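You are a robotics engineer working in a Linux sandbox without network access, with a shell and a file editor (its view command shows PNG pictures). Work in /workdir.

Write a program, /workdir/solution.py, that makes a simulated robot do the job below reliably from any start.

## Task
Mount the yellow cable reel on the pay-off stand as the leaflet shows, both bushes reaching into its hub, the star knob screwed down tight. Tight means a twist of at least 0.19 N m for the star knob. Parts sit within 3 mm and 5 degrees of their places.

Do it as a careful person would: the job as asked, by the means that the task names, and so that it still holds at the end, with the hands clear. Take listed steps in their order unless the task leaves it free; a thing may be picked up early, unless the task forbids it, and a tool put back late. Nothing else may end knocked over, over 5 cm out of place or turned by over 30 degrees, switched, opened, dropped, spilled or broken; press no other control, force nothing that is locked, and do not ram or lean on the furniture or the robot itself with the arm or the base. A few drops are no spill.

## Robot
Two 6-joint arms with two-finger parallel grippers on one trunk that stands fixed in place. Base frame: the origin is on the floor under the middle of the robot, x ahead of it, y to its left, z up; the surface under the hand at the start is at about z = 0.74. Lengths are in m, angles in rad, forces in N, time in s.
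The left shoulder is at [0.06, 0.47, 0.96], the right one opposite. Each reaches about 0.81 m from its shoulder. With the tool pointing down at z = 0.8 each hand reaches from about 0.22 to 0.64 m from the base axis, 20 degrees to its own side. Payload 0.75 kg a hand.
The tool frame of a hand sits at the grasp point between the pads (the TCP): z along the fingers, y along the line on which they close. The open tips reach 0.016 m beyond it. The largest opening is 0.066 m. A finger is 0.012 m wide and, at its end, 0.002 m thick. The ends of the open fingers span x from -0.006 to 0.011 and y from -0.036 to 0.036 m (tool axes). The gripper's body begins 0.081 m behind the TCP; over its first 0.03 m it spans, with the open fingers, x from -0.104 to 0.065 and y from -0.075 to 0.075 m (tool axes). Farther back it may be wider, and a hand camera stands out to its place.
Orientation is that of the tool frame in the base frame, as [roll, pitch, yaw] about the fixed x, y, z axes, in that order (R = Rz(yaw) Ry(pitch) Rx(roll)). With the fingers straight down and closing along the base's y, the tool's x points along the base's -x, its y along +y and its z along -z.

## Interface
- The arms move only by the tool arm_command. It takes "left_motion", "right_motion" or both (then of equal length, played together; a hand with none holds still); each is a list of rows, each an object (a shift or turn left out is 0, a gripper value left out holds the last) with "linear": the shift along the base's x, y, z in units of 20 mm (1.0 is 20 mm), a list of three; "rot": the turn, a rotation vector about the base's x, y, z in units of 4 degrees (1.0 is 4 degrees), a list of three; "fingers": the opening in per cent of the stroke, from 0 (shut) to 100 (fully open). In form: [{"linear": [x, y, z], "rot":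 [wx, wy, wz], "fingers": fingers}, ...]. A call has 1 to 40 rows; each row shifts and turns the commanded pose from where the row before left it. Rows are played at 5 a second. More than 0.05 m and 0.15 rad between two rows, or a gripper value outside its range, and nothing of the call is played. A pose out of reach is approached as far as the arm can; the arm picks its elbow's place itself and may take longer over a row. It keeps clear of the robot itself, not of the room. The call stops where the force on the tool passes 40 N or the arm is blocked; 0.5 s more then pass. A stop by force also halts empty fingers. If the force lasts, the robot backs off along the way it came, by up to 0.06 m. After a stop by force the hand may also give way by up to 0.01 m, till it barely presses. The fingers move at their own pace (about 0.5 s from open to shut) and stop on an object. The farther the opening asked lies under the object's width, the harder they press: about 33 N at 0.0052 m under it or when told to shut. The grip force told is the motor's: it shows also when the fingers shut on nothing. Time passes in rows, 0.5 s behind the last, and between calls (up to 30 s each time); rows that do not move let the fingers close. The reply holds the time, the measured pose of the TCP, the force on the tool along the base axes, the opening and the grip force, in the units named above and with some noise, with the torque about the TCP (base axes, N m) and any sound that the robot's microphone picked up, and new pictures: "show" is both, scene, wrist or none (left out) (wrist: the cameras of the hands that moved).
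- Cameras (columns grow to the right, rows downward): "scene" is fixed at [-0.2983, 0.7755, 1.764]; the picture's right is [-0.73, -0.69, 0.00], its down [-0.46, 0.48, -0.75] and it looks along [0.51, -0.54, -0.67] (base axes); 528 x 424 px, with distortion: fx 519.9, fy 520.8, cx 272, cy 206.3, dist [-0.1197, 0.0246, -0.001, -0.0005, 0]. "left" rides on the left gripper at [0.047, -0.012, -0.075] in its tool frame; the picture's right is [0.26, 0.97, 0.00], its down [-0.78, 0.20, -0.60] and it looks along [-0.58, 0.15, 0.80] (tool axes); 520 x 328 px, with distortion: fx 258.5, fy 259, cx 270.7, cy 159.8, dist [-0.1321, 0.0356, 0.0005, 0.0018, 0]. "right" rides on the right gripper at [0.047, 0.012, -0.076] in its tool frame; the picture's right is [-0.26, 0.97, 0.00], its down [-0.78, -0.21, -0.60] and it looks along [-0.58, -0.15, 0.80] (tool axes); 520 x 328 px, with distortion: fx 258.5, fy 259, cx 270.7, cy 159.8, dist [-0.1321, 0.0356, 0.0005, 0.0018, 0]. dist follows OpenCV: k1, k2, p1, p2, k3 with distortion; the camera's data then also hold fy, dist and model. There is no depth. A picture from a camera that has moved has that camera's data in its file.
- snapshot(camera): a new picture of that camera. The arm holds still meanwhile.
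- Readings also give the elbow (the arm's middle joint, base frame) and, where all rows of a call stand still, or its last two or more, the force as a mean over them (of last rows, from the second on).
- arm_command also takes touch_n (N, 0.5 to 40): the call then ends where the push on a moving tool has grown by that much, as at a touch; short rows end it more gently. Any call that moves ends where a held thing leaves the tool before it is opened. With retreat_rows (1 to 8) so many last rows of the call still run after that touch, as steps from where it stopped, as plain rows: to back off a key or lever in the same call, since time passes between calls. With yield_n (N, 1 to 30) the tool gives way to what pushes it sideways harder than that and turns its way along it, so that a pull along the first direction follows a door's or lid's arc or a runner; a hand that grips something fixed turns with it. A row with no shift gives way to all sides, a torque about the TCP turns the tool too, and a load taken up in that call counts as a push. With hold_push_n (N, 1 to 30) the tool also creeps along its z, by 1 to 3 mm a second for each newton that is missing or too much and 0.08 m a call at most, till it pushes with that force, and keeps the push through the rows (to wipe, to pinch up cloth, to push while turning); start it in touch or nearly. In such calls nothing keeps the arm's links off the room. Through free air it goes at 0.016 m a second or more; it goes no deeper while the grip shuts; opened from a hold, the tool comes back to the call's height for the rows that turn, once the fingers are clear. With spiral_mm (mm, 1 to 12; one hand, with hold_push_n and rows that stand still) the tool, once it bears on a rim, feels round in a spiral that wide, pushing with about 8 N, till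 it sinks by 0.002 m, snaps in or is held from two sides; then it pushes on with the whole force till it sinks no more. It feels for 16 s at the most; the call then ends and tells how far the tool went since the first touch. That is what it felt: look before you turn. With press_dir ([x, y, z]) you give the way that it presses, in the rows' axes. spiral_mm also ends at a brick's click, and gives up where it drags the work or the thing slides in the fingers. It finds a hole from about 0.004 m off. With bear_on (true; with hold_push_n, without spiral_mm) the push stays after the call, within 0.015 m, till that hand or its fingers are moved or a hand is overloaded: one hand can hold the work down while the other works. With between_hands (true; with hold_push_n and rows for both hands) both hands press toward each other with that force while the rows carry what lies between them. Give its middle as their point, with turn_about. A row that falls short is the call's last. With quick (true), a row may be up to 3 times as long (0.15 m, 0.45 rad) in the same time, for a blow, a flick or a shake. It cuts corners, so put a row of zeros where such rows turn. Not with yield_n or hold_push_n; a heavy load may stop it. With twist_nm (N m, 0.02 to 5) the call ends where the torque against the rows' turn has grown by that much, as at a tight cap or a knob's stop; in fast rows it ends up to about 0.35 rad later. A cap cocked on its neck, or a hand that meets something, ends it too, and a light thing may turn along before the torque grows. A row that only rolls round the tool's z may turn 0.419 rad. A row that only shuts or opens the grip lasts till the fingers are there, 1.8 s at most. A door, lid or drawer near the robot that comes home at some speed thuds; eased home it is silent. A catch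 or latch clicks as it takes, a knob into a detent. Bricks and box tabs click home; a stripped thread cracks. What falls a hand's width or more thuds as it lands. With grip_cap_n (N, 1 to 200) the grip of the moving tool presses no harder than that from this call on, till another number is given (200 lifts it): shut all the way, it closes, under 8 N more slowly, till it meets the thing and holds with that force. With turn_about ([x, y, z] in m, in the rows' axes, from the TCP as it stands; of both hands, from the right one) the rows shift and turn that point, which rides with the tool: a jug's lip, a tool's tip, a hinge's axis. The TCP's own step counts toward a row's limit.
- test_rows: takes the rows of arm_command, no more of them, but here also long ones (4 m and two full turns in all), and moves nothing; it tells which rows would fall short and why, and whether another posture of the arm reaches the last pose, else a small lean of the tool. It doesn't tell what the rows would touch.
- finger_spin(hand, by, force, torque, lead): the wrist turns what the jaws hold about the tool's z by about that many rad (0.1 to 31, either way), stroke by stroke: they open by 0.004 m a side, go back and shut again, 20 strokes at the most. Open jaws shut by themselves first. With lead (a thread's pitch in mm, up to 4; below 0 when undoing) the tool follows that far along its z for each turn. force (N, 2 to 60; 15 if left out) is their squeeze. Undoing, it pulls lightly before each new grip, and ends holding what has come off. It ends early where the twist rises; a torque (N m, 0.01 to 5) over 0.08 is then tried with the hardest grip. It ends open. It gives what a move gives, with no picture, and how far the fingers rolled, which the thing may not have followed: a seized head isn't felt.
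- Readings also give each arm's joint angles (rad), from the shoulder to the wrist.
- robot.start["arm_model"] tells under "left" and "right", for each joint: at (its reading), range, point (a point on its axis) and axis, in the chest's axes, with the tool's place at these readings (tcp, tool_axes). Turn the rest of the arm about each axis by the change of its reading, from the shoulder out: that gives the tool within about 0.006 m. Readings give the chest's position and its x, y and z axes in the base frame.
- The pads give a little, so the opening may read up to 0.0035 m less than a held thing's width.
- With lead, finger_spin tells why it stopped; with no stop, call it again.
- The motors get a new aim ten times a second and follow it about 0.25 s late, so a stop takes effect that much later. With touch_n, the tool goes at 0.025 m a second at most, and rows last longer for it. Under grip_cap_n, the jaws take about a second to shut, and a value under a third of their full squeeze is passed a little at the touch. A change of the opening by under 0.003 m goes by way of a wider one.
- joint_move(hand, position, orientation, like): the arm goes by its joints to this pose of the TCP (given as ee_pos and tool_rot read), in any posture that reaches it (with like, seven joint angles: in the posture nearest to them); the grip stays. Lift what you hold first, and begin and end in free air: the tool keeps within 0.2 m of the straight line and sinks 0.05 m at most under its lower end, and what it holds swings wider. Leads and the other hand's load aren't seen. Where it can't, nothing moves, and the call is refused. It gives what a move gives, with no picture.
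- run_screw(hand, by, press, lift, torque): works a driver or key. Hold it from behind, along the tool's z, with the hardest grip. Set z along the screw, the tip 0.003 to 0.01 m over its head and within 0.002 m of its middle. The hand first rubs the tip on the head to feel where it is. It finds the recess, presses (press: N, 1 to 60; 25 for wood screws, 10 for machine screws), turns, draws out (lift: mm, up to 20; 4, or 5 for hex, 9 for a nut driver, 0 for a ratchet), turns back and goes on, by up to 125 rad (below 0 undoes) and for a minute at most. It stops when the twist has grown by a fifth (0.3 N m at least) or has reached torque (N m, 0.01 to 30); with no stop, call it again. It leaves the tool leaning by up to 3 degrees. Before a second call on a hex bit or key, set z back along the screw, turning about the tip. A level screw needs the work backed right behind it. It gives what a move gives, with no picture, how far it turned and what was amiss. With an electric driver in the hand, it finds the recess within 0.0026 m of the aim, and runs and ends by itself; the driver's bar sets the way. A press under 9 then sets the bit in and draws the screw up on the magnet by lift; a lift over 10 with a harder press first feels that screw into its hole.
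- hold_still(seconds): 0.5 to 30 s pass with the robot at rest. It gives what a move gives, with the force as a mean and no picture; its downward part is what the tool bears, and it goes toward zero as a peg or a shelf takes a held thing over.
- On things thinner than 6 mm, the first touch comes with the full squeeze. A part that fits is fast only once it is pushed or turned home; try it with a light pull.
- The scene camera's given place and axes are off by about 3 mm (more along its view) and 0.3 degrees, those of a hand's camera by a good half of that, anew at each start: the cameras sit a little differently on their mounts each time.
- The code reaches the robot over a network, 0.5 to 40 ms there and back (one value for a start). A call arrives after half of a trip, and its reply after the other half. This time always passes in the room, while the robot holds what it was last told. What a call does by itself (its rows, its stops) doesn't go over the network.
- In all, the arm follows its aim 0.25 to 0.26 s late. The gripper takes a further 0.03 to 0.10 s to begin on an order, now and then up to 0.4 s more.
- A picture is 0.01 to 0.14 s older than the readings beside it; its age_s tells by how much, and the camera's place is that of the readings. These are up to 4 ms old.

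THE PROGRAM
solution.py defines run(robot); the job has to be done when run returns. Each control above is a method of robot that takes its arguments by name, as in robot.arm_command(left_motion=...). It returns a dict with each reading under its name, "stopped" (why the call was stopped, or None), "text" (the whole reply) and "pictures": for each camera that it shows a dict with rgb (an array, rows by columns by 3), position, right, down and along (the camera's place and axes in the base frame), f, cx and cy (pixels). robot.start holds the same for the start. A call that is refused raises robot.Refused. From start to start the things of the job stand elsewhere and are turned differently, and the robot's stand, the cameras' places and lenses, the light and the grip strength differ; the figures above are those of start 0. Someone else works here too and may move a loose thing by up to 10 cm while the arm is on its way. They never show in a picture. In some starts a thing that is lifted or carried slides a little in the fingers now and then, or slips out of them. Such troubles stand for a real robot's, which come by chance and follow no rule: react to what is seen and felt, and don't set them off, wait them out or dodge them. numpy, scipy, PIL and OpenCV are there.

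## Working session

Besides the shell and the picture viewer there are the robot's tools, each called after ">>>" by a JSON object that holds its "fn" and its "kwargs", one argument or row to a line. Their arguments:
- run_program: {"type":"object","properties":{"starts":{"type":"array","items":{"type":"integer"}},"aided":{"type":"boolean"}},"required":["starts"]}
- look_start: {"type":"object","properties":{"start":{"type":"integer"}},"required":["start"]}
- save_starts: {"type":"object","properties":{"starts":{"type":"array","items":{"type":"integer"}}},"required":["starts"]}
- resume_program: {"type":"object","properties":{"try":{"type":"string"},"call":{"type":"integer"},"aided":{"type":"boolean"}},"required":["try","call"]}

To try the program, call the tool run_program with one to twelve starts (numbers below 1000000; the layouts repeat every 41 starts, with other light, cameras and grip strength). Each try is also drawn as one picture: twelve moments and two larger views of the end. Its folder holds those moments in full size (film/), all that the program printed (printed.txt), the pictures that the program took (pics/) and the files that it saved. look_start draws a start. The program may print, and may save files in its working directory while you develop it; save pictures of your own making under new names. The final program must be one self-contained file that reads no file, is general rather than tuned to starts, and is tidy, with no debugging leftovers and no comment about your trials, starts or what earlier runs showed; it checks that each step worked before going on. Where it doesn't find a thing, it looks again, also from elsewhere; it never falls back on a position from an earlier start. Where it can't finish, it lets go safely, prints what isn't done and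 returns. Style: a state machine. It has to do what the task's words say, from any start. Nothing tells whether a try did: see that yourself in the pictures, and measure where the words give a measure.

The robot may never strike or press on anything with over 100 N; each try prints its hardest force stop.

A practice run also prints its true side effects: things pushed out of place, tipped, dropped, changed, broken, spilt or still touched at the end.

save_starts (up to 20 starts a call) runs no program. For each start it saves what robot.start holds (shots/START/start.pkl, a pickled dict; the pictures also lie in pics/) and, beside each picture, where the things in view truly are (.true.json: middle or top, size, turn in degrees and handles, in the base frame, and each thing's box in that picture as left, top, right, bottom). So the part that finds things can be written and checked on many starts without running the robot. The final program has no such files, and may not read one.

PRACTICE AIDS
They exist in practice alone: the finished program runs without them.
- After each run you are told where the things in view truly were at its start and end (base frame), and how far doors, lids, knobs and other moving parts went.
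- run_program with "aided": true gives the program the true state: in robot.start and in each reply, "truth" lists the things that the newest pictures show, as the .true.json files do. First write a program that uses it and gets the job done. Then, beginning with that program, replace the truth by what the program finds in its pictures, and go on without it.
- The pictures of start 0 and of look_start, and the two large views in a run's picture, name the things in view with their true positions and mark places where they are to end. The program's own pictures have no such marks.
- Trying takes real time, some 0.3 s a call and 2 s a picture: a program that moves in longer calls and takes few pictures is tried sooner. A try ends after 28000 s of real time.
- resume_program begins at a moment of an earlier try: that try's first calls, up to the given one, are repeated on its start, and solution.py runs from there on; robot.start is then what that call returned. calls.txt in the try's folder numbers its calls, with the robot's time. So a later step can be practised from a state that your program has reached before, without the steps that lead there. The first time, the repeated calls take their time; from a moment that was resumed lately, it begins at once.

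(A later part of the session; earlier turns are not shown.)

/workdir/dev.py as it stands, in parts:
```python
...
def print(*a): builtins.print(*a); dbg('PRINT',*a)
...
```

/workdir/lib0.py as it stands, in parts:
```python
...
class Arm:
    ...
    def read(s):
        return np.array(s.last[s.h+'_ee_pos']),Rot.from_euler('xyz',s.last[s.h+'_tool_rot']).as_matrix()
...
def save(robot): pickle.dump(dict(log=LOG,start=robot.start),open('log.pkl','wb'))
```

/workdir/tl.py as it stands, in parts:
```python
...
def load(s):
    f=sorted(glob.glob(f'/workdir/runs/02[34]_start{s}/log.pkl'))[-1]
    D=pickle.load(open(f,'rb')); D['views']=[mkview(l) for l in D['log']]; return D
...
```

```bash
cd /workdir; cp cand_054.py final_054.py; python - <<'E'
import json,glob,numpy as np
from PIL import Image
fs=sorted(glob.glob('runs/054_start452/pics/*.png'))
fs=[f for f in fs if 55<=int(f.split('/')[-1][:3])<=110][:9]
ims=[]
for f in fs:
    j=json.load(open(f[:-4]+'.json'))
    print(f, np.round(j['position'],3), np.round(j['along'],2))
    ims.append(Image.open(f).convert('RGB'))
W,H=ims[0].size
sh=Image.new('RGB',(W*3,H*((len(ims)+2)//3)))
for k,i in enumerate(ims): sh.paste(i,((k%3)*W,(k//3)*H))
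sh.save('view/a.png')
E
ls runs/054_start452/pics/*.png | sed 's/.*\///' | head -40 | tr '\n' ' '
```

```text
runs/054_start452/pics/055_left.png [0.296 0.071 0.879] [-0.5  -0.43 -0.75]
runs/054_start452/pics/068_left.png [0.263 0.173 1.098] [ 0.09 -0.52 -0.85]
runs/054_start452/pics/071_left.png [0.127 0.094 1.091] [ 0.53 -0.09 -0.84]
runs/054_start452/pics/075_left.png [0.28  0.152 0.878] [-0.61 -0.25 -0.75]
runs/054_start452/pics/083_left.png [0.277 0.147 0.86 ] [-0.61 -0.26 -0.75]
runs/054_start452/pics/088_left.png [0.349 0.091 1.004] [ 0.55 -0.33 -0.77]
runs/054_start452/pics/094_right.png [ 0.253 -0.145  1.01 ] [ 0.58  0.59 -0.57]
runs/054_start452/pics/106_right.png [ 0.253 -0.141  1.011] [ 0.58  0.59 -0.56]
000_left.png 000_right.png 000_scene.png 003_left.png 006_left.png 009_left.png 011_left.png 014_left.png 016_left.png 020_left.png 022_left.png 024_left.png 028_right.png 031_right.png 033_right.png 036_right.png 038_right.png 040_right.png 043_right.png 045_right.png 048_right.png 055_left.png 068_left.png 071_left.png 075_left.png 083_left.png 088_left.png 094_right.png 106_right.png 111_left.png 119_left.png 122_left.png 131_right.png 136_right.png 148_right.png 153_left.png 161_left.png 164_left.png 175_right.png 181_right.png 
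```

View /workdir/runs/054_start452/film.png

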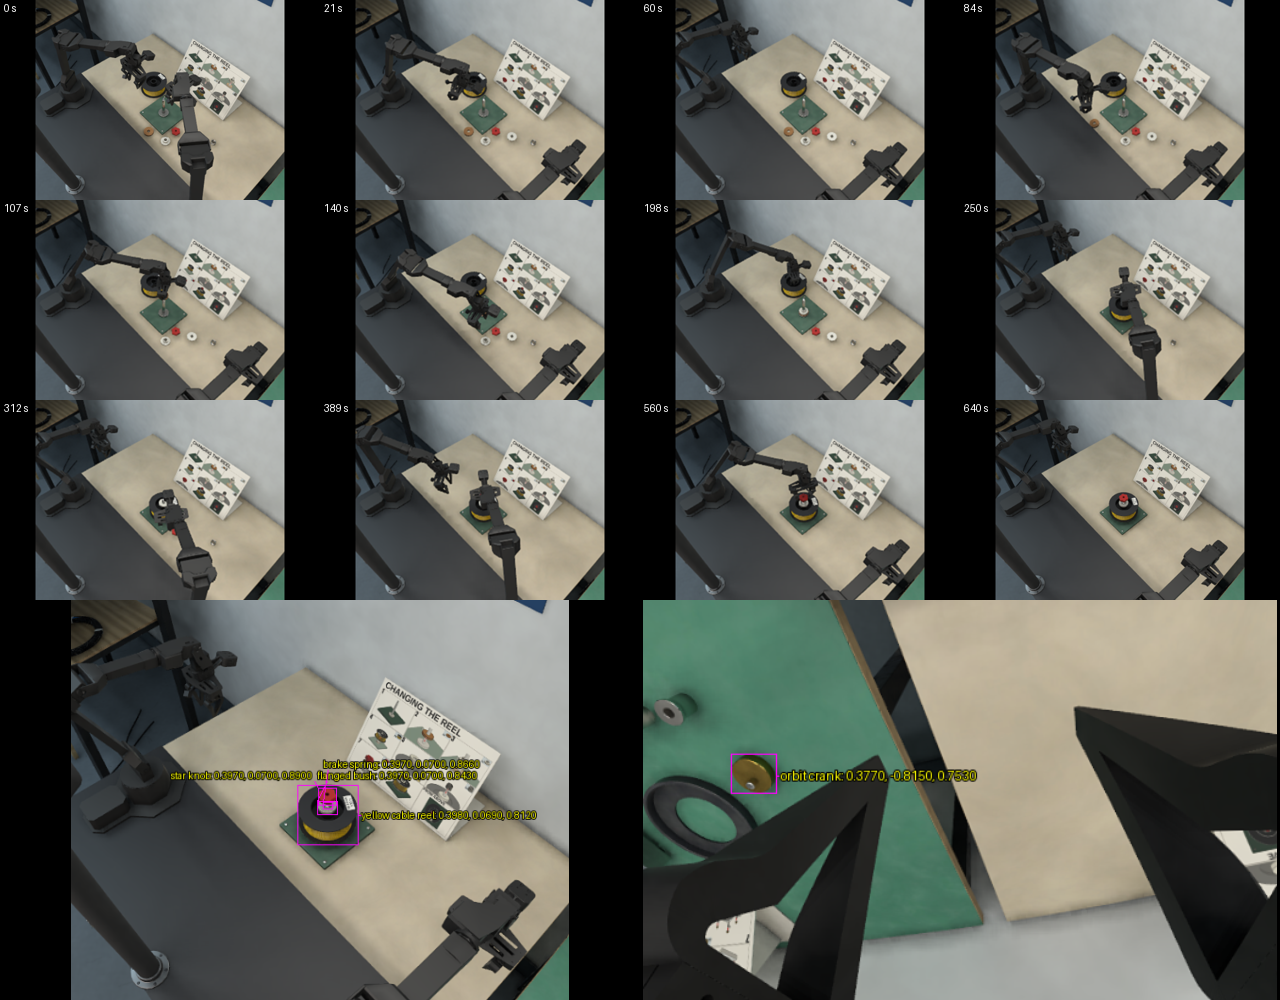

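>>> {"fn": "run_program", "kwargs": {
  "starts": [494,497,498,501,504,505,508,511,512,515,518,519]
}}

```text
start 494: the program ran to its end; ended at 626 s after 340 calls; force stops 0; side effects: none; picture: runs/055_start494/film.png
truly, at the start (base frame, m): cork brake disc middle [0.333, -0.039, 0.744], turned 22.0 degrees; flanged bush middle [0.34, -0.233, 0.752], turned -87.0 degrees; yellow cable reel middle [0.552, 0.244, 0.773], turned 0.0 degrees; flanged bush middle [0.557, -0.161, 0.752], turned -117.0 degrees; brake spring middle [0.354, -0.124, 0.751], turned 96.0 degrees; star knob middle [0.608, -0.262, 0.752], turned -94.0 degrees
truly, at the end (base frame, m): yellow cable reel middle [0.497, -0.03, 0.812], turned -78.0 degrees; flanged bush middle [0.497, -0.03, 0.843], turned -147.0 degrees; brake spring middle [0.497, -0.03, 0.866], turned 121.0 degrees; star knob middle [0.497, -0.03, 0.89], turned -59.0 degrees
The cork disc is mounted.
The lower bush is mounted.
The reel is mounted.
The upper bush is mounted.
The spring is mounted.
The star knob is turned down with a twist of 0.81 N m.
The reel is mounted and the star knob is tight.

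start 497: the program ran to its end; ended at 786 s after 467 calls; force stops 0; side effects: none; picture: runs/055_start497/film.png
truly, at the start (base frame, m): cork brake disc middle [0.366, -0.183, 0.744], turned -58.0 degrees; flanged bush middle [0.347, -0.287, 0.752], turned -48.0 degrees; yellow cable reel middle [0.424, 0.426, 0.773], turned -145.0 degrees; flanged bush middle [0.373, 0.008, 0.752], turned -110.0 degrees; brake spring middle [0.453, -0.128, 0.751], turned -150.0 degrees; star knob middle [0.566, -0.088, 0.752], turned 129.0 degrees
truly, at the end (base frame, m): yellow cable reel middle [0.497, 0.119, 0.812], turned -177.0 degrees; flanged bush middle [0.497, 0.12, 0.843], turned -148.0 degrees; brake spring middle [0.497, 0.12, 0.866], turned -103.0 degrees; star knob middle [0.497, 0.12, 0.89], turned -159.0 degrees; orbit crank middle [0.477, -0.765, 0.753], turned -90.0 degrees
The cork disc is mounted.
The lower bush is mounted.
The reel is mounted.
The upper bush is stuck above its seat.
The upper bush is mounted.
The spring is mounted.
Trouble: the star knob is not between the fingers.
The star knob is turned down with a twist of 0.72 N m.
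The reel is mounted and the star knob is tight.

start 498: the program ran to its end; ended at 718 s after 403 calls; force stops 0; side effects: none; picture: runs/055_start498/film.png
truly, at the start (base frame, m): cork brake disc middle [0.362, -0.332, 0.744], turned -23.0 degrees; flanged bush middle [0.626, -0.288, 0.752], turned 55.0 degrees; yellow cable reel middle [0.46, 0.375, 0.773], turned 65.0 degrees; flanged bush middle [0.365, -0.124, 0.752], turned -112.0 degrees; brake spring middle [0.535, -0.243, 0.751], turned -130.0 degrees; star knob middle [0.604, -0.074, 0.752], turned -120.0 degrees
truly, at the end (base frame, m): yellow cable reel middle [0.497, 0.07, 0.812], turned 15.0 degrees; flanged bush middle [0.497, 0.07, 0.843], turned -84.0 degrees; brake spring middle [0.497, 0.07, 0.866], turned -61.0 degrees; star knob middle [0.497, 0.07, 0.89], turned -27.0 degrees
The cork disc is mounted.
Trouble: the lower bush is not where it was.
The lower bush is mounted.
The reel is mounted.
The upper bush is mounted.
The spring is mounted.
The star knob is turned down with a twist of 0.82 N m.
The reel is mounted and the star knob is tight.

start 501: the program ran to its end; ended at 631 s after 342 calls; force stops 0; side effects: none; picture: runs/055_start501/film.png
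truly, at the start (base frame, m): cork brake disc middle [0.548, -0.226, 0.744], turned -106.0 degrees; flanged bush middle [0.428, -0.016, 0.752], turned 75.0 degrees; yellow cable reel middle [0.302, 0.323, 0.773], turned -90.0 degrees; flanged bush middle [0.329, -0.019, 0.752], turned -54.0 degrees; brake spring middle [0.519, -0.085, 0.751], turned -67.0 degrees; star knob middle [0.526, 0.124, 0.752], turned -124.0 degrees; pay-off leaflet middle [0.712, 0.087, 0.873], turned -87.0 degrees
truly, at the end (base frame, m): yellow cable reel middle [0.398, 0.119, 0.812], turned -104.0 degrees; flanged bush middle [0.397, 0.12, 0.843], turned -94.0 degrees; brake spring middle [0.397, 0.119, 0.866], turned -16.0 degrees; star knob middle [0.397, 0.12, 0.89], turned -151.0 degrees; orbit crank middle [0.377, -0.765, 0.753], turned -90.0 degrees
The cork disc is mounted.
The lower bush is mounted.
The reel is mounted.
The upper bush is stuck above its seat.
The upper bush is mounted.
The spring is mounted.
The star knob is turned down with a twist of 0.62 N m.
The reel is mounted and the star knob is tight.

start 504: the program ran to its end; ended at 551 s after 298 calls; force stops 0; side effects: none; picture: runs/055_start504/film.png
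truly, at the start (base frame, m): cork brake disc middle [0.395, -0.079, 0.744], turned 87.0 degrees; flanged bush middle [0.483, -0.085, 0.752], turned -77.0 degrees; yellow cable reel middle [0.397, 0.291, 0.773], turned 35.0 degrees; flanged bush middle [0.301, -0.147, 0.752], turned -109.0 degrees; brake spring middle [0.455, -0.149, 0.751], turned 18.0 degrees; star knob middle [0.249, -0.019, 0.752], turned 135.0 degrees; pay-off leaflet middle [0.703, 0.014, 0.873], turned -85.0 degrees
truly, at the end (base frame, m): yellow cable reel middle [0.397, 0.07, 0.812], turned 12.0 degrees; flanged bush middle [0.397, 0.07, 0.843], turned -154.0 degrees; brake spring middle [0.397, 0.07, 0.866], turned 22.0 degrees; star knob middle [0.397, 0.07, 0.89], turned -125.0 degrees; orbit crank middle [0.377, -0.815, 0.753], turned -90.0 degrees
The cork disc is mounted.
The lower bush is mounted.
The reel is mounted.
The upper bush is mounted.
Trouble: the spring is not where it was.
The spring is mounted.
The star knob is turned down with a twist of 0.78 N m.
The reel is mounted and the star knob is tight.

start 505: the program ran to its end; ended at 578 s after 320 calls; force stops 0; side effects: none; picture: runs/055_start505/film.png
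truly, at the start (base frame, m): 
truly, at the end (base frame, m): yellow cable reel middle [0.397, -0.031, 0.812], turned -180.0 degrees; flanged bush middle [0.397, -0.03, 0.843], turned -54.0 degrees; brake spring middle [0.397, -0.03, 0.866], turned 61.0 degrees; star knob middle [0.397, -0.03, 0.89], turned -142.0 degrees
The cork disc is mounted.
The lower bush is mounted.
The reel is mounted.
Trouble: the upper bush is not where it was.
The upper bush is stuck above its seat.
The upper bush is mounted.
The spring is mounted.
The star knob is turned down with a twist of 0.68 N m.
The reel is mounted and the star knob is tight.

start 508: the program ran to its end; ended at 551 s after 297 calls; force stops 0; side effects: none; picture: runs/055_start508/film.png
truly, at the start (base frame, m): cork brake disc middle [0.318, -0.091, 0.744], turned 145.0 degrees; flanged bush middle [0.364, -0.21, 0.752], turned 118.0 degrees; yellow cable reel middle [0.503, 0.22, 0.773], turned 104.0 degrees; flanged bush middle [0.562, -0.182, 0.752], turned -66.0 degrees; brake spring middle [0.42, -0.375, 0.751], turned 136.0 degrees; star knob middle [0.508, -0.278, 0.752], turned -96.0 degrees
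truly, at the end (base frame, m): yellow cable reel middle [0.447, -0.08, 0.812], turned 118.0 degrees; flanged bush middle [0.447, -0.08, 0.843], turned -122.0 degrees; brake spring middle [0.446, -0.08, 0.866], turned 167.0 degrees; star knob middle [0.447, -0.08, 0.89], turned -60.0 degrees
The cork disc is mounted.
The lower bush is mounted.
The reel is mounted.
The upper bush is mounted.
The spring is mounted.
The star knob is turned down with a twist of 0.67 N m.
The reel is mounted and the star knob is tight.

start 511: the program ran to its end; ended at 572 s after 324 calls; force stops 0; side effects: none; picture: runs/055_start511/film.png
truly, at the start (base frame, m): cork brake disc middle [0.436, -0.216, 0.744], turned 43.0 degrees; flanged bush middle [0.316, -0.385, 0.752], turned 169.0 degrees; yellow cable reel middle [0.359, 0.227, 0.773], turned 93.0 degrees; flanged bush middle [0.283, -0.197, 0.752], turned -67.0 degrees; brake spring middle [0.381, -0.132, 0.751], turned 138.0 degrees; star knob middle [0.255, -0.085, 0.752], turned 126.0 degrees; pay-off leaflet middle [0.609, -0.036, 0.873], turned -93.0 degrees
truly, at the end (base frame, m): yellow cable reel middle [0.397, 0.02, 0.812], turned 79.0 degrees; flanged bush middle [0.397, 0.02, 0.843], turned -106.0 degrees; brake spring middle [0.397, 0.02, 0.866], turned 165.0 degrees; star knob middle [0.397, 0.02, 0.89], turned 41.0 degrees
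The cork disc is mounted.
The lower bush is mounted.
The reel is mounted.
The upper bush is mounted.
The spring is mounted.
The star knob is turned down with a twist of 0.69 N m.
The reel is mounted and the star knob is tight.

start 512: the program ran to its end; ended at 615 s after 336 calls; force stops 0; side effects: none; picture: runs/055_start512/film.png
truly, at the start (base frame, m): cork brake disc middle [0.268, 0.145, 0.744], turned -128.0 degrees; flanged bush middle [0.31, -0.036, 0.752], turned 38.0 degrees; yellow cable reel middle [0.43, 0.246, 0.773], turned -98.0 degrees; flanged bush middle [0.38, -0.227, 0.752], turned -73.0 degrees; brake spring middle [0.285, -0.207, 0.751], turned 136.0 degrees; star knob middle [0.643, -0.137, 0.752], turned -11.0 degrees; pay-off leaflet middle [0.715, 0.142, 0.873], turned -91.0 degrees
truly, at the end (base frame, m): yellow cable reel middle [0.447, 0.02, 0.812], turned -96.0 degrees; flanged bush middle [0.447, 0.02, 0.843], turned -11.0 degrees; brake spring middle [0.447, 0.021, 0.866], turned 88.0 degrees; star knob middle [0.447, 0.02, 0.89], turned -38.0 degrees
Trouble: the cork disc is not where it was.
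The cork disc is mounted.
The lower bush is mounted.
The reel is mounted.
The upper bush is stuck above its seat.
The upper bush is mounted.
The spring is mounted.
The star knob is turned down with a twist of 0.83 N m.
The reel is mounted and the star knob is tight.

start 515: the program ran to its end; ended at 606 s after 340 calls; force stops 0; side effects: none; picture: runs/055_start515/film.png
truly, at the start (base frame, m): cork brake disc middle [0.292, -0.299, 0.744], turned -55.0 degrees; flanged bush middle [0.505, -0.242, 0.752], turned -37.0 degrees; yellow cable reel middle [0.406, 0.326, 0.773], turned -84.0 degrees; flanged bush middle [0.397, -0.095, 0.752], turned -96.0 degrees; brake spring middle [0.368, -0.187, 0.751], turned -75.0 degrees; star knob middle [0.276, -0.055, 0.752], turned 46.0 degrees
truly, at the end (base frame, m): yellow cable reel middle [0.448, 0.019, 0.812], turned -82.0 degrees; flanged bush middle [0.447, 0.02, 0.843], turned -143.0 degrees; brake spring middle [0.448, 0.02, 0.866], turned -21.0 degrees; star knob middle [0.447, 0.02, 0.89], turned -23.0 degrees
The cork disc is mounted.
The lower bush is mounted.
The reel is mounted.
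The upper bush is stuck above its seat.
The upper bush is mounted.
The spring is mounted.
Trouble: the star knob is not where it was.
The star knob is turned down with a twist of 0.76 N m.
The reel is mounted and the star knob is tight.

start 518: the program ran to its end; ended at 631 s after 348 calls; force stops 0; side effects: none; picture: runs/055_start518/film.png
truly, at the start (base frame, m): cork brake disc middle [0.26, -0.276, 0.744], turned 152.0 degrees; flanged bush middle [0.223, -0.095, 0.752], turned 27.0 degrees; yellow cable reel middle [0.465, 0.246, 0.773], turned 41.0 degrees; flanged bush middle [0.369, -0.166, 0.752], turned -124.0 degrees; brake spring middle [0.338, -0.271, 0.751], turned 126.0 degrees; star knob middle [0.476, -0.115, 0.752], turned -155.0 degrees; pay-off leaflet middle [0.712, -0.005, 0.873], turned -93.0 degrees
truly, at the end (base frame, m): yellow cable reel middle [0.397, 0.02, 0.812], turned 20.0 degrees; flanged bush middle [0.397, 0.02, 0.843], turned -80.0 degrees; brake spring middle [0.396, 0.02, 0.866], turned -173.0 degrees; star knob middle [0.397, 0.02, 0.89], turned -169.0 degrees
The cork disc is mounted.
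Trouble: the lower bush is not where it was.
The lower bush is mounted.
Trouble: the left arm was stopped: stopped in row 7 (left hand): the held thing left the tool; the commanded pose is now the measured one.
The reel is mounted.
The upper bush is mounted.
The spring is mounted.
The star knob is turned down with a twist of 0.81 N m.
The reel is mounted and the star knob is tight.

start 519: the program ran to its end; ended at 536 s after 286 calls; force stops 0; side effects: none; picture: runs/055_start519/film.png
truly, at the start (base frame, m): 
truly, at the end (base frame, m): yellow cable reel middle [0.447, -0.029, 0.812], turned 164.0 degrees; flanged bush middle [0.447, -0.03, 0.843], turned -48.0 degrees; brake spring middle [0.447, -0.029, 0.866], turned 49.0 degrees; star knob middle [0.447, -0.03, 0.89], turned 153.0 degrees
The cork disc is mounted.
The lower bush is mounted.
The reel is mounted.
The upper bush is mounted.
The spring is mounted.
The star knob is turned down with a twist of 0.83 N m.
The reel is mounted and the star knob is tight.
```

```bash
cd /workdir; python - <<'E'
import json,glob,numpy as np
from PIL import Image
fs=sorted(glob.glob('runs/055_start497/pics/*.png'))[-12:]
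ims=[]
for f in fs:
    j=json.load(open(f[:-4]+'.json'))
    print(f, np.round(j['position'],3), np.round(j['along'],2))
    ims.append(Image.open(f).convert('RGB'))
W,H=ims[0].size
sh=Image.new('RGB',(W*3,H*((len(ims)+2)//3)))
for k,i in enumerate(ims): sh.paste(i,((k%3)*W,(k//3)*H))
sh.save('view/a.png')
E
awk 'NR>=365{printf "%s:%.1f ", $1, $2-p} {p=$2}' runs/055_start497/calls.txt
```

```text
runs/055_start497/pics/385_right.png [ 0.488 -0.11   0.83 ] [ 0.88  0.21 -0.43]
runs/055_start497/pics/389_right.png [ 0.277 -0.076  0.838] [ 0.27  0.86 -0.44]
runs/055_start497/pics/399_left.png [0.26  0.061 0.877] [ 0.41 -0.63 -0.66]
runs/055_start497/pics/407_left.png [0.26  0.052 0.857] [ 0.41 -0.62 -0.66]
runs/055_start497/pics/410_left.png [0.443 0.15  1.006] [ 0.66 -0.36 -0.66]
runs/055_start497/pics/418_right.png [ 0.333 -0.079  1.003] [ 0.62  0.55 -0.56]
runs/055_start497/pics/422_right.png [ 0.336 -0.079  1.011] [ 0.63  0.56 -0.54]
runs/055_start497/pics/432_left.png [0.452 0.137 1.013] [ 0.56 -0.26 -0.79]
runs/055_start497/pics/450_right.png [ 0.335 -0.08   1.007] [ 0.62  0.57 -0.54]
runs/055_start497/pics/453_left.png [0.456 0.139 1.   ] [ 0.55 -0.27 -0.79]
runs/055_start497/pics/498_left.png [0.448 0.102 0.974] [ 0.59  0.21 -0.78]
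runs/055_start497/pics/517_right.png [ 0.336 -0.077  1.005] [ 0.62  0.56 -0.56]
365:2.0 366:0.7 367:1.2 368:0.9 369:1.0 370:0.9 371:1.0 372:0.9 373:3.2 374:0.8 375:1.1 376:0.7 377:0.8 378:18.0 379:3.3 380:3.8 381:2.9 382:1.0 383:0.9 384:0.8 385:2.8 386:0.8 387:1.2 388:4.0 389:0.9 390:1.0 391:8.2 392:0.9 393:7.2 394:1.0 395:0.9 396:4.3 397:0.9 398:0.7 399:0.8 400:0.9 401:2.9 402:3.3 403:0.7 404:3.7 405:3.2 406:0.8 407:1.0 408:4.0 409:0.9 410:1.0 411:9.2 412:0.9 413:7.2 414:0.9 415:1.0 416:10.2 417:0.9 418:7.2 419:0.9 420:9.2 421:1.0 422:7.2 423:0.9 424:1.0 425:10.6 426:0.9 427:7.3 428:0.9 429:8.4 430:1.0 431:7.2 432:0.9 433:0.9 434:10.0 435:1.0 436:7.4 437:0.9 438:1.0 439:8.3 440:1.0 441:7.2 442:0.9 443:1.1 444:5.5 445:0.9 446:2.2 447:0.7 448:1.1 449:1.0 450:0.9 451:0.9 452:1.5 453:0.9 454:1.0 455:0.9 456:1.0 457:0.9 458:1.0 459:0.9 460:1.0 461:0.9 462:0.9 463:1.2 464:3.3 465:0.7 466:3.2 467:3.5 
```

View /workdir/view/a.png

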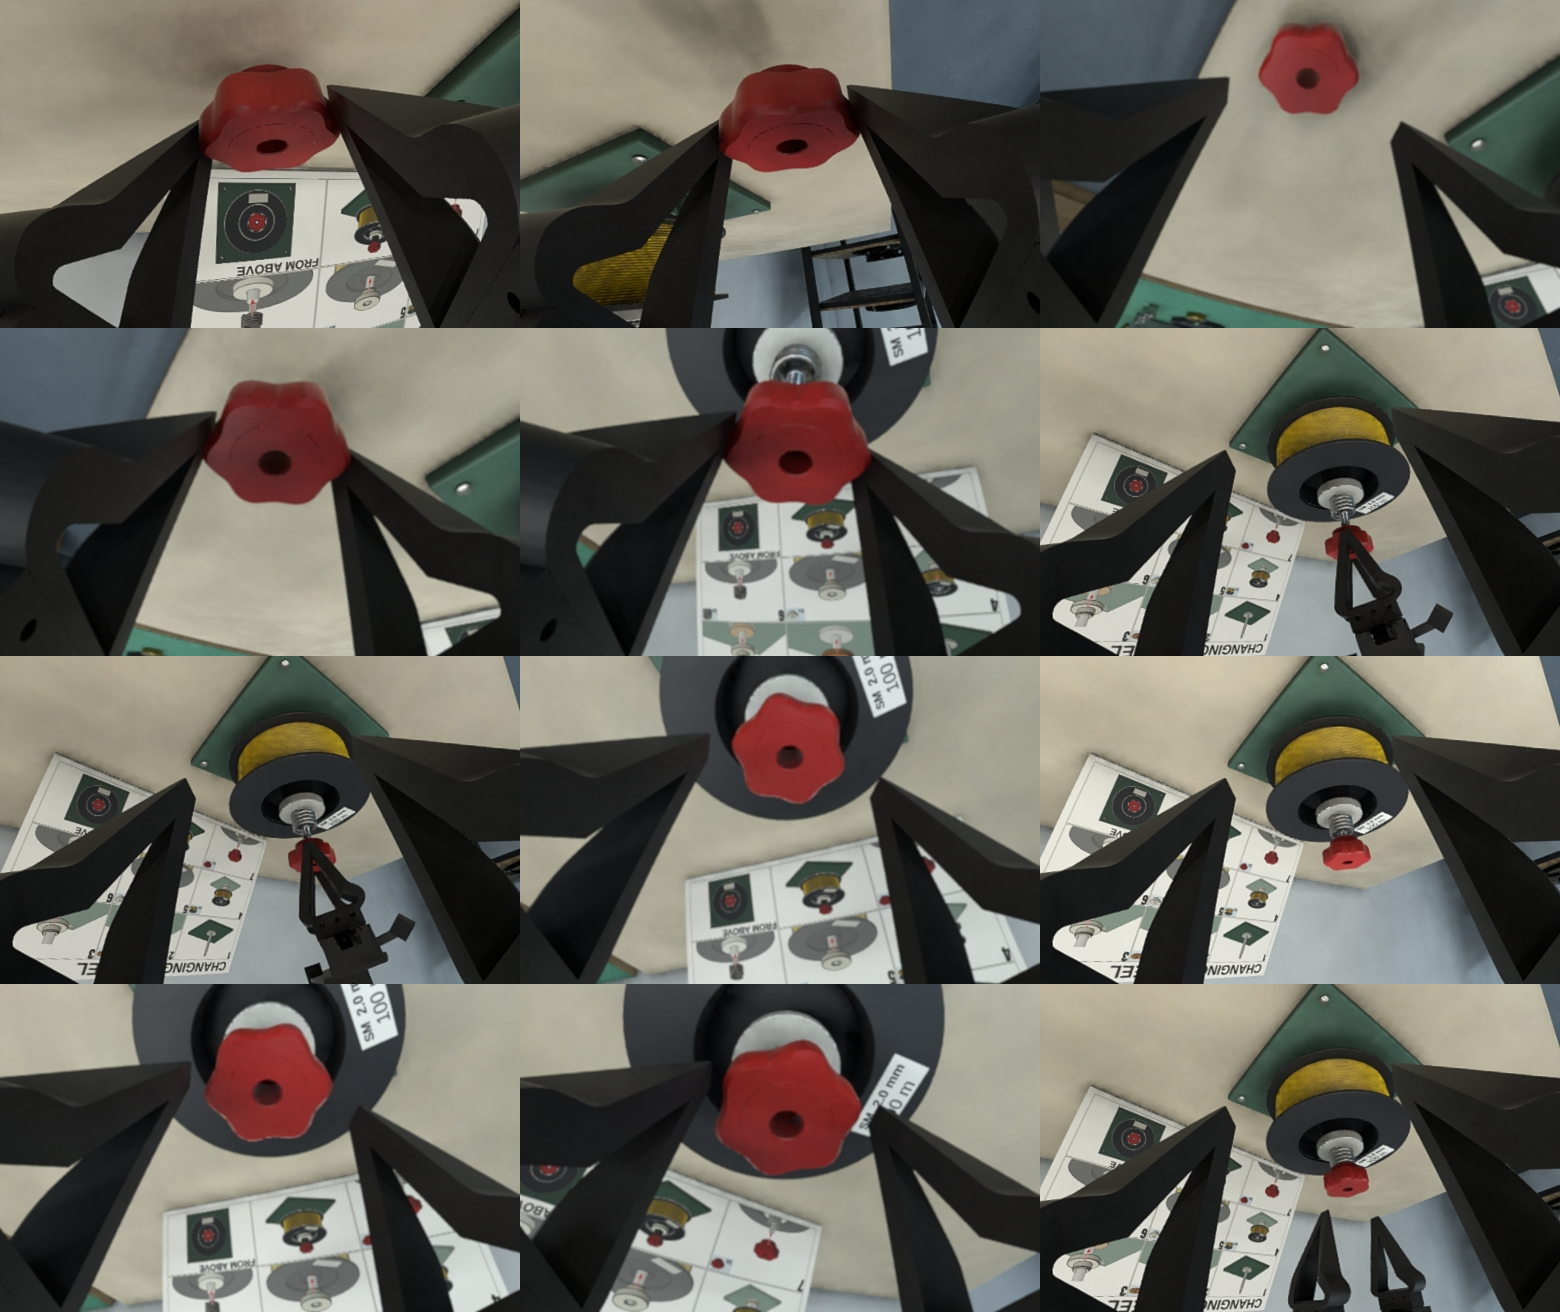

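```bash
cd /workdir; cmp solution.py final_054.py && echo same; grep -n -i -E "truth|open\(|pickle|debug|dbg|TODO|start [0-9]|trial|earlier run|runs? showed|time\.sleep|import " solution.py; grep -n -E '^\s*#' solution.py | cut -c1-150; python - <<'E'
import ast,re
s=open('solution.py').read(); t=ast.parse(s)
names=[n.name for n in ast.walk(t) if isinstance(n,(ast.FunctionDef,ast.ClassDef))]
print('unused:',[n for n in names if len(re.findall(r'\b'+n+r'\b',s))<2 and not n.startswith('__')], 'max line', max(map(len,s.split('\n'))))
E
```

```text
same
8:from collections import namedtuple
9:from functools import partial
10:from itertools import islice, product, takewhile
12:import cv2
13:import numpy as np
14:from scipy.ndimage import gaussian_filter1d
22:# ---------------------------------------------------------------- poses
108:# ---------------------------------------------------------------- pictures
217:# A finger as a convex wedge: rows (normal, offset) in the tool frame, y from its inner face.
282:    # An edge of a pale shape may be lost in glare; there its lack counts for less.
314:# ---------------------------------------------------------------- shapes
512:# ---------------------------------------------------------------- finding things
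634:            # In glare only its bore stands out.
816:# ---------------------------------------------------------------- arms
861:# Friction holds each joint back from its command by about this much.
863:# How far off the readings may be: joints, camera turn and shift, foot of the arm.
865:# An upward force on the tool beyond this is more than the joints' friction.
1086:# ---------------------------------------------------------------- the parts and the room round them
1089:# The gripper's rail, motor and two camera housings: lowest and highest corners in the tool frame.
1092:# The platform that carries the arms.
1096:# How a body is gripped, in mm: how far behind their tips the fingers meet it, their lowest corner
1097:# above its underside, their opening on it, and how wide they come.
1100:# A body that seems to tilt by less than this stands level.
1110:        # From when it is lifted until it is set down or seen again, it may tumble.
1175:        # Places where putting a part down did not work, and grasps that did not take hold.
1254:            # The plain outline of a bush with its neck down also fits one with its neck up fairly well.
1290:# ---------------------------------------------------------------- planning
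1292:# The height at which things pass over the spindle.
1296:# The hand's lean on a part that it turns over, and the tilt at which it leaves it; the best first.
1298:# The same for a part that lies on its side.
1300:# Least elbow bend at the spindle and elsewhere, least gap round the hand, and the greatest radius
1301:# at which the shoulder lifts the reel with an upright hand: first with ease, then at the limit.
1305:# A part, its grip and, if it has to be put down for another grip, the pose and yaw for that.
1409:            # Should it stay on its rim, the hand has to get at it from the other side.
1539:# ---------------------------------------------------------------- the job
1541:# Where a hand looks for the stand: x, and y toward its own side.
1543:# Distance, turn and lean of the pictures of the stand that calibrate an arm.
1545:# Rounds of pictures of the table: x, y toward the hand's own side, distance, turn and lean.
1549:# Turn and lean of close pictures of a part that lies anyhow; the first three with a free sight are taken.
1551:# Heights of a held part's underside: over the stud's tip, round the stud, and of the reel when let go.
1553:# The knob's underside when it has dropped over the stud's tip, and the limit below which it has.
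1556:# The twist at which the knob is left, as the motors read it with their own friction.
1580:        # Where the other hand sees the held part over the spindle, less where its own arm has it.
1611:    # ------------------------------------------------------------ looking
1650:            # Its ragged outline tells the direction in which it lies, but not its distance or tilt.
1709:    # ------------------------------------------------------------ over the spindle
1798:    # ------------------------------------------------------------ states
unused: [] max line 120
```

>>> {"fn": "run_program", "kwargs": {
  "starts": [522,523,525,526,529,530,531,533,536,543,557,561]
}}

```text
start 522: the program ran to its end; ended at 637 s after 362 calls; force stops 0; side effects: none; picture: runs/056_start522/film.png
truly, at the start (base frame, m): cork brake disc middle [0.311, -0.083, 0.744], turned 88.0 degrees; flanged bush middle [0.648, -0.106, 0.752], turned -51.0 degrees; yellow cable reel middle [0.483, 0.174, 0.773], turned -149.0 degrees; flanged bush middle [0.527, -0.262, 0.752], turned -82.0 degrees; brake spring middle [0.462, -0.189, 0.751], turned 148.0 degrees; star knob middle [0.449, -0.377, 0.752], turned -84.0 degrees
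truly, at the end (base frame, m): yellow cable reel middle [0.497, -0.03, 0.812], turned -123.0 degrees; flanged bush middle [0.497, -0.03, 0.843], turned -40.0 degrees; brake spring middle [0.497, -0.03, 0.866], turned 179.0 degrees; star knob middle [0.497, -0.03, 0.89], turned -90.0 degrees
The cork disc is mounted.
The lower bush is mounted.
The reel is mounted.
The upper bush is mounted.
The spring is mounted.
The star knob is turned down with a twist of 0.61 N m.
The reel is mounted and the star knob is tight.

start 523: the program ran to its end; ended at 746 s after 443 calls; force stops 0; side effects: none; picture: runs/056_start523/film.png
truly, at the start (base frame, m): 
truly, at the end (base frame, m): yellow cable reel middle [0.497, 0.07, 0.812], turned -51.0 degrees; flanged bush middle [0.497, 0.07, 0.843], turned -26.0 degrees; brake spring middle [0.497, 0.07, 0.866], turned -96.0 degrees; star knob middle [0.497, 0.07, 0.89], turned -147.0 degrees
Trouble: the cork disc is not where it was.
The cork disc is mounted.
The lower bush is mounted.
The reel is mounted.
The upper bush is mounted.
Trouble: the spring is not in the fingers.
The spring is mounted.
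The star knob is turned down with a twist of 0.68 N m.
The reel is mounted and the star knob is tight.

start 525: the program ran to its end; ended at 538 s after 293 calls; force stops 0; side effects: none; picture: runs/056_start525/film.png
truly, at the start (base frame, m): cork brake disc middle [0.532, -0.337, 0.744], turned -79.0 degrees; flanged bush middle [0.271, -0.092, 0.752], turned -176.0 degrees; yellow cable reel middle [0.458, 0.284, 0.773], turned 88.0 degrees; flanged bush middle [0.428, -0.26, 0.752], turned -75.0 degrees; brake spring middle [0.272, -0.329, 0.751], turned 157.0 degrees; star knob middle [0.423, -0.41, 0.752], turned 129.0 degrees
truly, at the end (base frame, m): yellow cable reel middle [0.397, -0.08, 0.812], turned 95.0 degrees; flanged bush middle [0.397, -0.08, 0.843], turned -46.0 degrees; brake spring middle [0.398, -0.08, 0.866], turned 155.0 degrees; star knob middle [0.397, -0.08, 0.89], turned 155.0 degrees
Trouble: the cork disc is not where it was.
The cork disc is mounted.
The lower bush is mounted.
The reel is mounted.
The upper bush is mounted.
The spring is mounted.
The star knob is turned down with a twist of 0.73 N m.
The reel is mounted and the star knob is tight.

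start 526: the program ran to its end; ended at 589 s after 313 calls; force stops 0; side effects: none; picture: runs/056_start526/film.png
truly, at the start (base frame, m): cork brake disc middle [0.472, -0.173, 0.744], turned -98.0 degrees; flanged bush middle [0.284, -0.222, 0.752], turned -35.0 degrees; yellow cable reel middle [0.49, 0.263, 0.773], turned 145.0 degrees; flanged bush middle [0.289, -0.13, 0.752], turned -106.0 degrees; brake spring middle [0.517, -0.065, 0.751], turned -76.0 degrees; star knob middle [0.426, -0.312, 0.752], turned -85.0 degrees
truly, at the end (base frame, m): yellow cable reel middle [0.447, 0.07, 0.812], turned 125.0 degrees; flanged bush middle [0.447, 0.07, 0.843], turned -78.0 degrees; brake spring middle [0.447, 0.07, 0.866], turned -89.0 degrees; star knob middle [0.447, 0.07, 0.89], turned -125.0 degrees
The cork disc is mounted.
The lower bush is mounted.
The reel is mounted.
The upper bush is stuck above its seat.
The upper bush is mounted.
The spring is mounted.
The star knob is turned down with a twist of 0.78 N m.
The reel is mounted and the star knob is tight.

start 529: the program ran to its end; ended at 595 s after 340 calls; force stops 0; side effects: none; picture: runs/056_start529/film.png
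truly, at the start (base frame, m): cork brake disc middle [0.513, -0.332, 0.744], turned 16.0 degrees; flanged bush middle [0.28, -0.366, 0.752], turned -64.0 degrees; yellow cable reel middle [0.433, 0.142, 0.773], turned -24.0 degrees; flanged bush middle [0.414, -0.231, 0.752], turned -94.0 degrees; brake spring middle [0.267, -0.198, 0.751], turned -43.0 degrees; star knob middle [0.546, -0.194, 0.752], turned 1.0 degrees
truly, at the end (base frame, m): yellow cable reel middle [0.397, -0.08, 0.812], turned -72.0 degrees; flanged bush middle [0.397, -0.08, 0.843], turned -132.0 degrees; brake spring middle [0.397, -0.08, 0.866], turned -47.0 degrees; star knob middle [0.397, -0.08, 0.89], turned 34.0 degrees
The cork disc is mounted.
Trouble: the lower bush is not where it was.
The lower bush is mounted.
The reel is mounted.
The upper bush is stuck above its seat.
The upper bush is mounted.
The spring is mounted.
The star knob is turned down with a twist of 0.65 N m.
The reel is mounted and the star knob is tight.

start 530: the program ran to its end; ended at 694 s after 459 calls; force stops 1, the hardest at 40 N; side effects: none; picture: runs/056_start530/film.png
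truly, at the start (base frame, m): cork brake disc middle [0.307, -0.149, 0.744], turned 28.0 degrees; flanged bush middle [0.472, -0.307, 0.752], turned -33.0 degrees; yellow cable reel middle [0.398, 0.304, 0.773], turned -160.0 degrees; flanged bush middle [0.444, -0.148, 0.752], turned -72.0 degrees; brake spring middle [0.336, -0.302, 0.751], turned -19.0 degrees; star knob middle [0.475, -0.059, 0.752], turned -173.0 degrees; pay-off leaflet middle [0.681, -0.027, 0.873], turned -94.0 degrees
truly, at the end (base frame, m): yellow cable reel middle [0.447, 0.07, 0.812], turned 178.0 degrees; flanged bush middle [0.447, 0.07, 0.843], turned -97.0 degrees; brake spring middle [0.447, 0.07, 0.866], turned -56.0 degrees; star knob middle [0.565, 0.001, 0.757], turned 28.0 degrees
The cork disc is mounted.
The lower bush is mounted.
Trouble: the left arm was stopped: stopped in row 5 (left hand): the force on the tool passed its limit at 40 N (the readings are from after the stop); the commanded pose is now the measured one.
The reel is mounted.
The upper bush is mounted.
The spring is mounted.
Trouble: the right arm was stopped: stopped in row 7 (right hand): the held thing left the tool; the commanded pose is now the measured one.
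Trouble: no hand can take the star knob where it lies.
Trouble: no hand can take the star knob where it lies.
Trouble: no hand can take the star knob where it lies.
Trouble: no hand can take the star knob where it lies.
Trouble: no hand can take the star knob where it lies.
Trouble: no hand can take the star knob where it lies.
Trouble: no hand can take the star knob where it lies.
Trouble: no hand can take the star knob where it lies.
Trouble: no hand can take the star knob where it lies.
Trouble: no hand can take the star knob where it lies.
Trouble: no hand can take the star knob where it lies.
Trouble: no hand can take the star knob where it lies.
Trouble: no hand can take the star knob where it lies.
Not done: star knob.

start 531: the program ran to its end; ended at 619 s after 331 calls; force stops 0; side effects: none; picture: runs/056_start531/film.png
truly, at the start (base frame, m): cork brake disc middle [0.344, 0.044, 0.744], turned 24.0 degrees; flanged bush middle [0.368, -0.261, 0.752], turned 66.0 degrees; yellow cable reel middle [0.469, 0.295, 0.773], turned -163.0 degrees; flanged bush middle [0.394, -0.126, 0.752], turned -83.0 degrees; brake spring middle [0.477, -0.111, 0.751], turned 34.0 degrees; star knob middle [0.479, -0.294, 0.752], turned -104.0 degrees
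truly, at the end (base frame, m): yellow cable reel middle [0.497, 0.02, 0.812], turned -156.0 degrees; flanged bush middle [0.497, 0.02, 0.843], turned -76.0 degrees; brake spring middle [0.497, 0.02, 0.866], turned 11.0 degrees; star knob middle [0.497, 0.02, 0.89], turned -27.0 degrees
The cork disc is mounted.
The lower bush is mounted.
The reel is mounted.
The upper bush is mounted.
The spring is mounted.
The star knob is turned down with a twist of 0.81 N m.
The reel is mounted and the star knob is tight.

start 533: the program ran to its end; ended at 566 s after 305 calls; force stops 0; side effects: none; picture: runs/056_start533/film.png
truly, at the start (base frame, m): cork brake disc middle [0.433, -0.043, 0.744], turned 145.0 degrees; flanged bush middle [0.446, -0.203, 0.752], turned -19.0 degrees; yellow cable reel middle [0.462, 0.325, 0.773], turned -90.0 degrees; flanged bush middle [0.331, -0.103, 0.752], turned -106.0 degrees; brake spring middle [0.261, 0.135, 0.751], turned -63.0 degrees; star knob middle [0.528, -0.14, 0.752], turned -21.0 degrees
truly, at the end (base frame, m): yellow cable reel middle [0.397, 0.12, 0.812], turned -116.0 degrees; flanged bush middle [0.397, 0.12, 0.843], turned -89.0 degrees; brake spring middle [0.398, 0.12, 0.866], turned -114.0 degrees; star knob middle [0.397, 0.12, 0.89], turned 44.0 degrees; orbit crank middle [0.377, -0.765, 0.753], turned -90.0 degrees
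The cork disc is mounted.
The lower bush is mounted.
The reel is mounted.
The upper bush is mounted.
The spring is mounted.
The star knob is turned down with a twist of 0.74 N m.
The reel is mounted and the star knob is tight.

start 536: the program ran to its end; ended at 628 s after 357 calls; force stops 0; side effects: none; picture: runs/056_start536/film.png
truly, at the start (base frame, m): cork brake disc middle [0.405, -0.222, 0.744], turned -68.0 degrees; flanged bush middle [0.46, -0.483, 0.752], turned 21.0 degrees; yellow cable reel middle [0.525, 0.138, 0.773], turned 2.0 degrees; flanged bush middle [0.54, -0.219, 0.752], turned -73.0 degrees; brake spring middle [0.401, -0.368, 0.751], turned 80.0 degrees; star knob middle [0.606, -0.439, 0.752], turned 52.0 degrees
truly, at the end (base frame, m): yellow cable reel middle [0.547, -0.08, 0.812], turned -23.0 degrees; flanged bush middle [0.547, -0.08, 0.843], turned -93.0 degrees; brake spring middle [0.547, -0.08, 0.866], turned 61.0 degrees; star knob middle [0.547, -0.08, 0.89], turned 113.0 degrees
The cork disc is mounted.
The lower bush is mounted.
The reel is mounted.
The upper bush is mounted.
The spring is mounted.
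The star knob is turned down with a twist of 0.76 N m.
The reel is mounted and the star knob is tight.

start 543: the program ran to its end; ended at 749 s after 418 calls; force stops 0; side effects: none; picture: runs/056_start543/film.png
truly, at the start (base frame, m): cork brake disc middle [0.466, -0.239, 0.744], turned -7.0 degrees; flanged bush middle [0.337, -0.29, 0.752], turned -123.0 degrees; yellow cable reel middle [0.476, 0.315, 0.773], turned 90.0 degrees; flanged bush middle [0.538, -0.099, 0.752], turned -101.0 degrees; brake spring middle [0.303, -0.164, 0.751], turned -86.0 degrees; star knob middle [0.392, -0.086, 0.752], turned -171.0 degrees; pay-off leaflet middle [0.702, -0.002, 0.873], turned -91.0 degrees
truly, at the end (base frame, m): yellow cable reel middle [0.498, 0.069, 0.812], turned 78.0 degrees; flanged bush middle [0.497, 0.07, 0.843], turned -42.0 degrees; brake spring middle [0.497, 0.07, 0.866], turned -48.0 degrees; star knob middle [0.497, 0.07, 0.89], turned -177.0 degrees
The cork disc is mounted.
Trouble: the lower bush is not where it was.
The lower bush is mounted.
The reel is mounted.
The upper bush is stuck above its seat.
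The upper bush is mounted.
The spring is mounted.
The star knob is turned down with a twist of 0.71 N m.
The reel is mounted and the star knob is tight.

start 557: the program ran to its end; ended at 549 s after 300 calls; force stops 0; side effects: none; picture: runs/056_start557/film.png
truly, at the start (base frame, m): 
truly, at the end (base frame, m): yellow cable reel middle [0.397, 0.02, 0.812], turned -80.0 degrees; flanged bush middle [0.397, 0.02, 0.843], turned -111.0 degrees; brake spring middle [0.397, 0.02, 0.866], turned 162.0 degrees; star knob middle [0.397, 0.02, 0.89], turned 100.0 degrees
The cork disc is mounted.
The lower bush is mounted.
The reel is mounted.
The upper bush is mounted.
The spring is mounted.
The star knob is turned down with a twist of 0.61 N m.
The reel is mounted and the star knob is tight.

start 561: the program ran to its end; ended at 667 s after 387 calls; force stops 0; side effects: none; picture: runs/056_start561/film.png
truly, at the start (base frame, m): 
truly, at the end (base frame, m): yellow cable reel middle [0.547, -0.08, 0.812], turned 66.0 degrees; flanged bush middle [0.547, -0.08, 0.843], turned -25.0 degrees; brake spring middle [0.547, -0.08, 0.866], turned -53.0 degrees; star knob middle [0.547, -0.08, 0.89], turned -96.0 degrees
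Trouble: the cork disc is not in the fingers.
The cork disc is mounted.
The lower bush is mounted.
The reel is mounted.
The upper bush is mounted.
The spring is mounted.
The star knob is turned down with a twist of 0.67 N m.
The reel is mounted and the star knob is tight.
```

```bash
cd /workdir; cat > pv.py <<'E'
import json,glob,sys,numpy as np
from PIL import Image, ImageDraw
run,a,b=sys.argv[1],int(sys.argv[2]),int(sys.argv[3]); out=sys.argv[4] if len(sys.argv)>4 else 'a'
fs=[f for f in sorted(glob.glob(f'runs/{run}/pics/*.png')) if a<=int(f.split('/')[-1][:3])<=b][:12]
ims=[]
for f in fs:
    j=json.load(open(f[:-4]+'.json'))
    print(f.split('/')[-1], np.round(j['position'],3), np.round(j['along'],2))
    i=Image.open(f).convert('RGB'); ImageDraw.Draw(i).text((3,3),f.split('/')[-1],fill=(255,0,0)); ims.append(i)
W,H=ims[0].size
sh=Image.new('RGB',(W*3,H*((len(ims)+2)//3)))
for k,i in enumerate(ims): sh.paste(i,((k%3)*W,(k//3)*H))
sh.save(f'view/{out}.png')
E
python - <<'E'
import json,glob,numpy as np
for run in ('056_start530','056_start523','053_start441'):
    print(run)
    for f in sorted(glob.glob(f'/workdir/runs/{run}/pics/*.json')):
        j=json.load(open(f))
        if j['position'][2]<0.96: print('  ',f.split('/')[-1][:-5], np.round(j['position'],3), np.round(j['along'],2))
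E
```

```text
056_start530
   054_right [ 0.34  -0.266  0.823] [-0.2   0.95 -0.23]
   060_right [ 0.332 -0.234  0.817] [-0.19  0.95 -0.23]
   063_right [0.384 0.006 0.956] [ 0.69  0.68 -0.25]
   085_right [0.387 0.008 0.921] [ 0.69  0.69 -0.22]
   096_right [0.386 0.003 0.91 ] [ 0.71  0.7  -0.06]
   115_right [ 0.369 -0.244  0.832] [ 0.75 -0.6  -0.26]
   124_right [ 0.398 -0.257  0.825] [ 0.75 -0.6  -0.27]
   154_right [0.387 0.006 0.93 ] [ 0.69  0.69 -0.21]
   172_left [0.317 0.327 0.936] [ 0.76 -0.17 -0.62]
   187_left [0.394 0.32  0.936] [ 0.77 -0.11 -0.63]
   194_left [0.41  0.312 0.891] [ 0.76 -0.11 -0.64]
   241_right [ 0.412 -0.265  0.834] [ 0.34  0.91 -0.23]
   248_right [ 0.42  -0.236  0.825] [ 0.35  0.91 -0.23]
   279_right [ 0.325 -0.418  0.823] [ 0.16  0.96 -0.23]
   285_right [ 0.329 -0.388  0.822] [ 0.16  0.96 -0.24]
   288_right [0.384 0.008 0.956] [ 0.68  0.68 -0.26]
   309_right [ 0.447 -0.174  0.831] [ 0.31  0.92 -0.23]
   321_right [ 0.451 -0.146  0.823] [ 0.32  0.92 -0.23]
056_start523
   053_right [ 0.277 -0.216  0.88 ] [ 0.52  0.31 -0.8 ]
   067_left [ 0.27  -0.022  0.853] [ 0.52 -0.71 -0.48]
   075_left [ 0.276 -0.041  0.831] [ 0.52 -0.71 -0.48]
   104_right [ 0.573 -0.307  0.864] [ 0.88  0.07 -0.47]
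   114_right [ 0.591 -0.302  0.84 ] [ 0.87  0.07 -0.5 ]
   119_right [ 0.26  -0.071  0.848] [ 0.44  0.79 -0.43]
   130_left [0.249 0.08  0.869] [ 0.52 -0.65 -0.55]
   139_left [0.252 0.059 0.849] [ 0.53 -0.65 -0.54]
   170_left [0.385 0.349 0.918] [ 0.74 -0.48 -0.48]
   181_left [0.404 0.329 0.878] [ 0.73 -0.47 -0.49]
   217_right [ 0.371 -0.151  0.89 ] [ 0.52  0.29 -0.8 ]
   224_right [ 0.371 -0.147  0.871] [ 0.53  0.29 -0.8 ]
   229_right [ 0.262 -0.029  0.877] [ 0.39  0.45 -0.8 ]
   238_left [0.246 0.072 0.868] [ 0.53 -0.65 -0.55]
   246_left [0.256 0.055 0.85 ] [ 0.52 -0.65 -0.55]
   269_right [ 0.397 -0.281  0.881] [ 0.59  0.12 -0.8 ]
   275_right [ 0.404 -0.276  0.868] [ 0.59  0.12 -0.8 ]
   295_right [ 0.408 -0.285  0.877] [ 0.59  0.11 -0.8 ]
   303_right [ 0.409 -0.282  0.869] [ 0.59  0.11 -0.8 ]
   308_right [ 0.263 -0.028  0.868] [ 0.39  0.46 -0.8 ]
   317_left [0.248 0.07  0.858] [ 0.53 -0.65 -0.55]
   328_left [0.258 0.058 0.847] [ 0.52 -0.65 -0.55]
   351_right [ 0.47  -0.145  0.859] [ 0.54  0.7  -0.46]
   361_right [ 0.481 -0.124  0.844] [ 0.54  0.7  -0.46]
   365_right [ 0.263 -0.065  0.848] [ 0.43  0.76 -0.48]
   374_left [0.266 0.086 0.864] [ 0.35 -0.75 -0.56]
   381_left [0.27  0.067 0.847] [ 0.37 -0.75 -0.55]
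   481_left [0.423 0.046 0.951] [ 0.85  0.24 -0.46]
053_start441
   055_right [ 0.274 -0.218  0.881] [ 0.52  0.31 -0.8 ]
   064_right [ 0.278 -0.214  0.864] [ 0.53  0.31 -0.79]
   070_right [ 0.264 -0.024  0.866] [ 0.4   0.45 -0.8 ]
   080_left [0.247 0.076 0.86 ] [ 0.53 -0.65 -0.55]
   092_left [0.254 0.057 0.842] [ 0.53 -0.65 -0.55]
   124_right [ 0.572 -0.305  0.864] [ 0.88  0.09 -0.47]
   135_right [ 0.595 -0.302  0.841] [ 0.87  0.07 -0.49]
   140_right [ 0.26  -0.07   0.849] [ 0.44  0.79 -0.43]
   151_left [0.245 0.077 0.869] [ 0.53 -0.65 -0.55]
   159_left [0.252 0.058 0.85 ] [ 0.53 -0.65 -0.55]
   190_left [0.364 0.28  0.918] [ 0.88  0.1  -0.47]
   201_left [0.394 0.276 0.878] [ 0.87  0.1  -0.48]
   233_right [ 0.371 -0.152  0.89 ] [ 0.52  0.29 -0.8 ]
   242_right [ 0.374 -0.147  0.87 ] [ 0.54  0.3  -0.79]
   247_right [ 0.264 -0.024  0.875] [ 0.4   0.46 -0.79]
   256_left [0.244 0.078 0.868] [ 0.53 -0.65 -0.54]
   267_left [0.253 0.058 0.851] [ 0.52 -0.64 -0.56]
   288_left [0.259 0.079 0.868] [ 0.55 -0.63 -0.55]
   299_left [0.27  0.064 0.852] [ 0.55 -0.64 -0.54]
   325_right [ 0.4   -0.279  0.881] [ 0.59  0.12 -0.8 ]
   333_right [ 0.404 -0.276  0.867] [ 0.6   0.13 -0.79]
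   337_right [ 0.266 -0.029  0.868] [ 0.39  0.46 -0.8 ]
   358_left [0.249 0.066 0.859] [ 0.53 -0.65 -0.54]
   364_left [0.253 0.053 0.846] [ 0.52 -0.65 -0.55]
   385_right [ 0.468 -0.143  0.861] [ 0.53  0.71 -0.45]
   392_right [ 0.482 -0.123  0.843] [ 0.54  0.71 -0.46]
```

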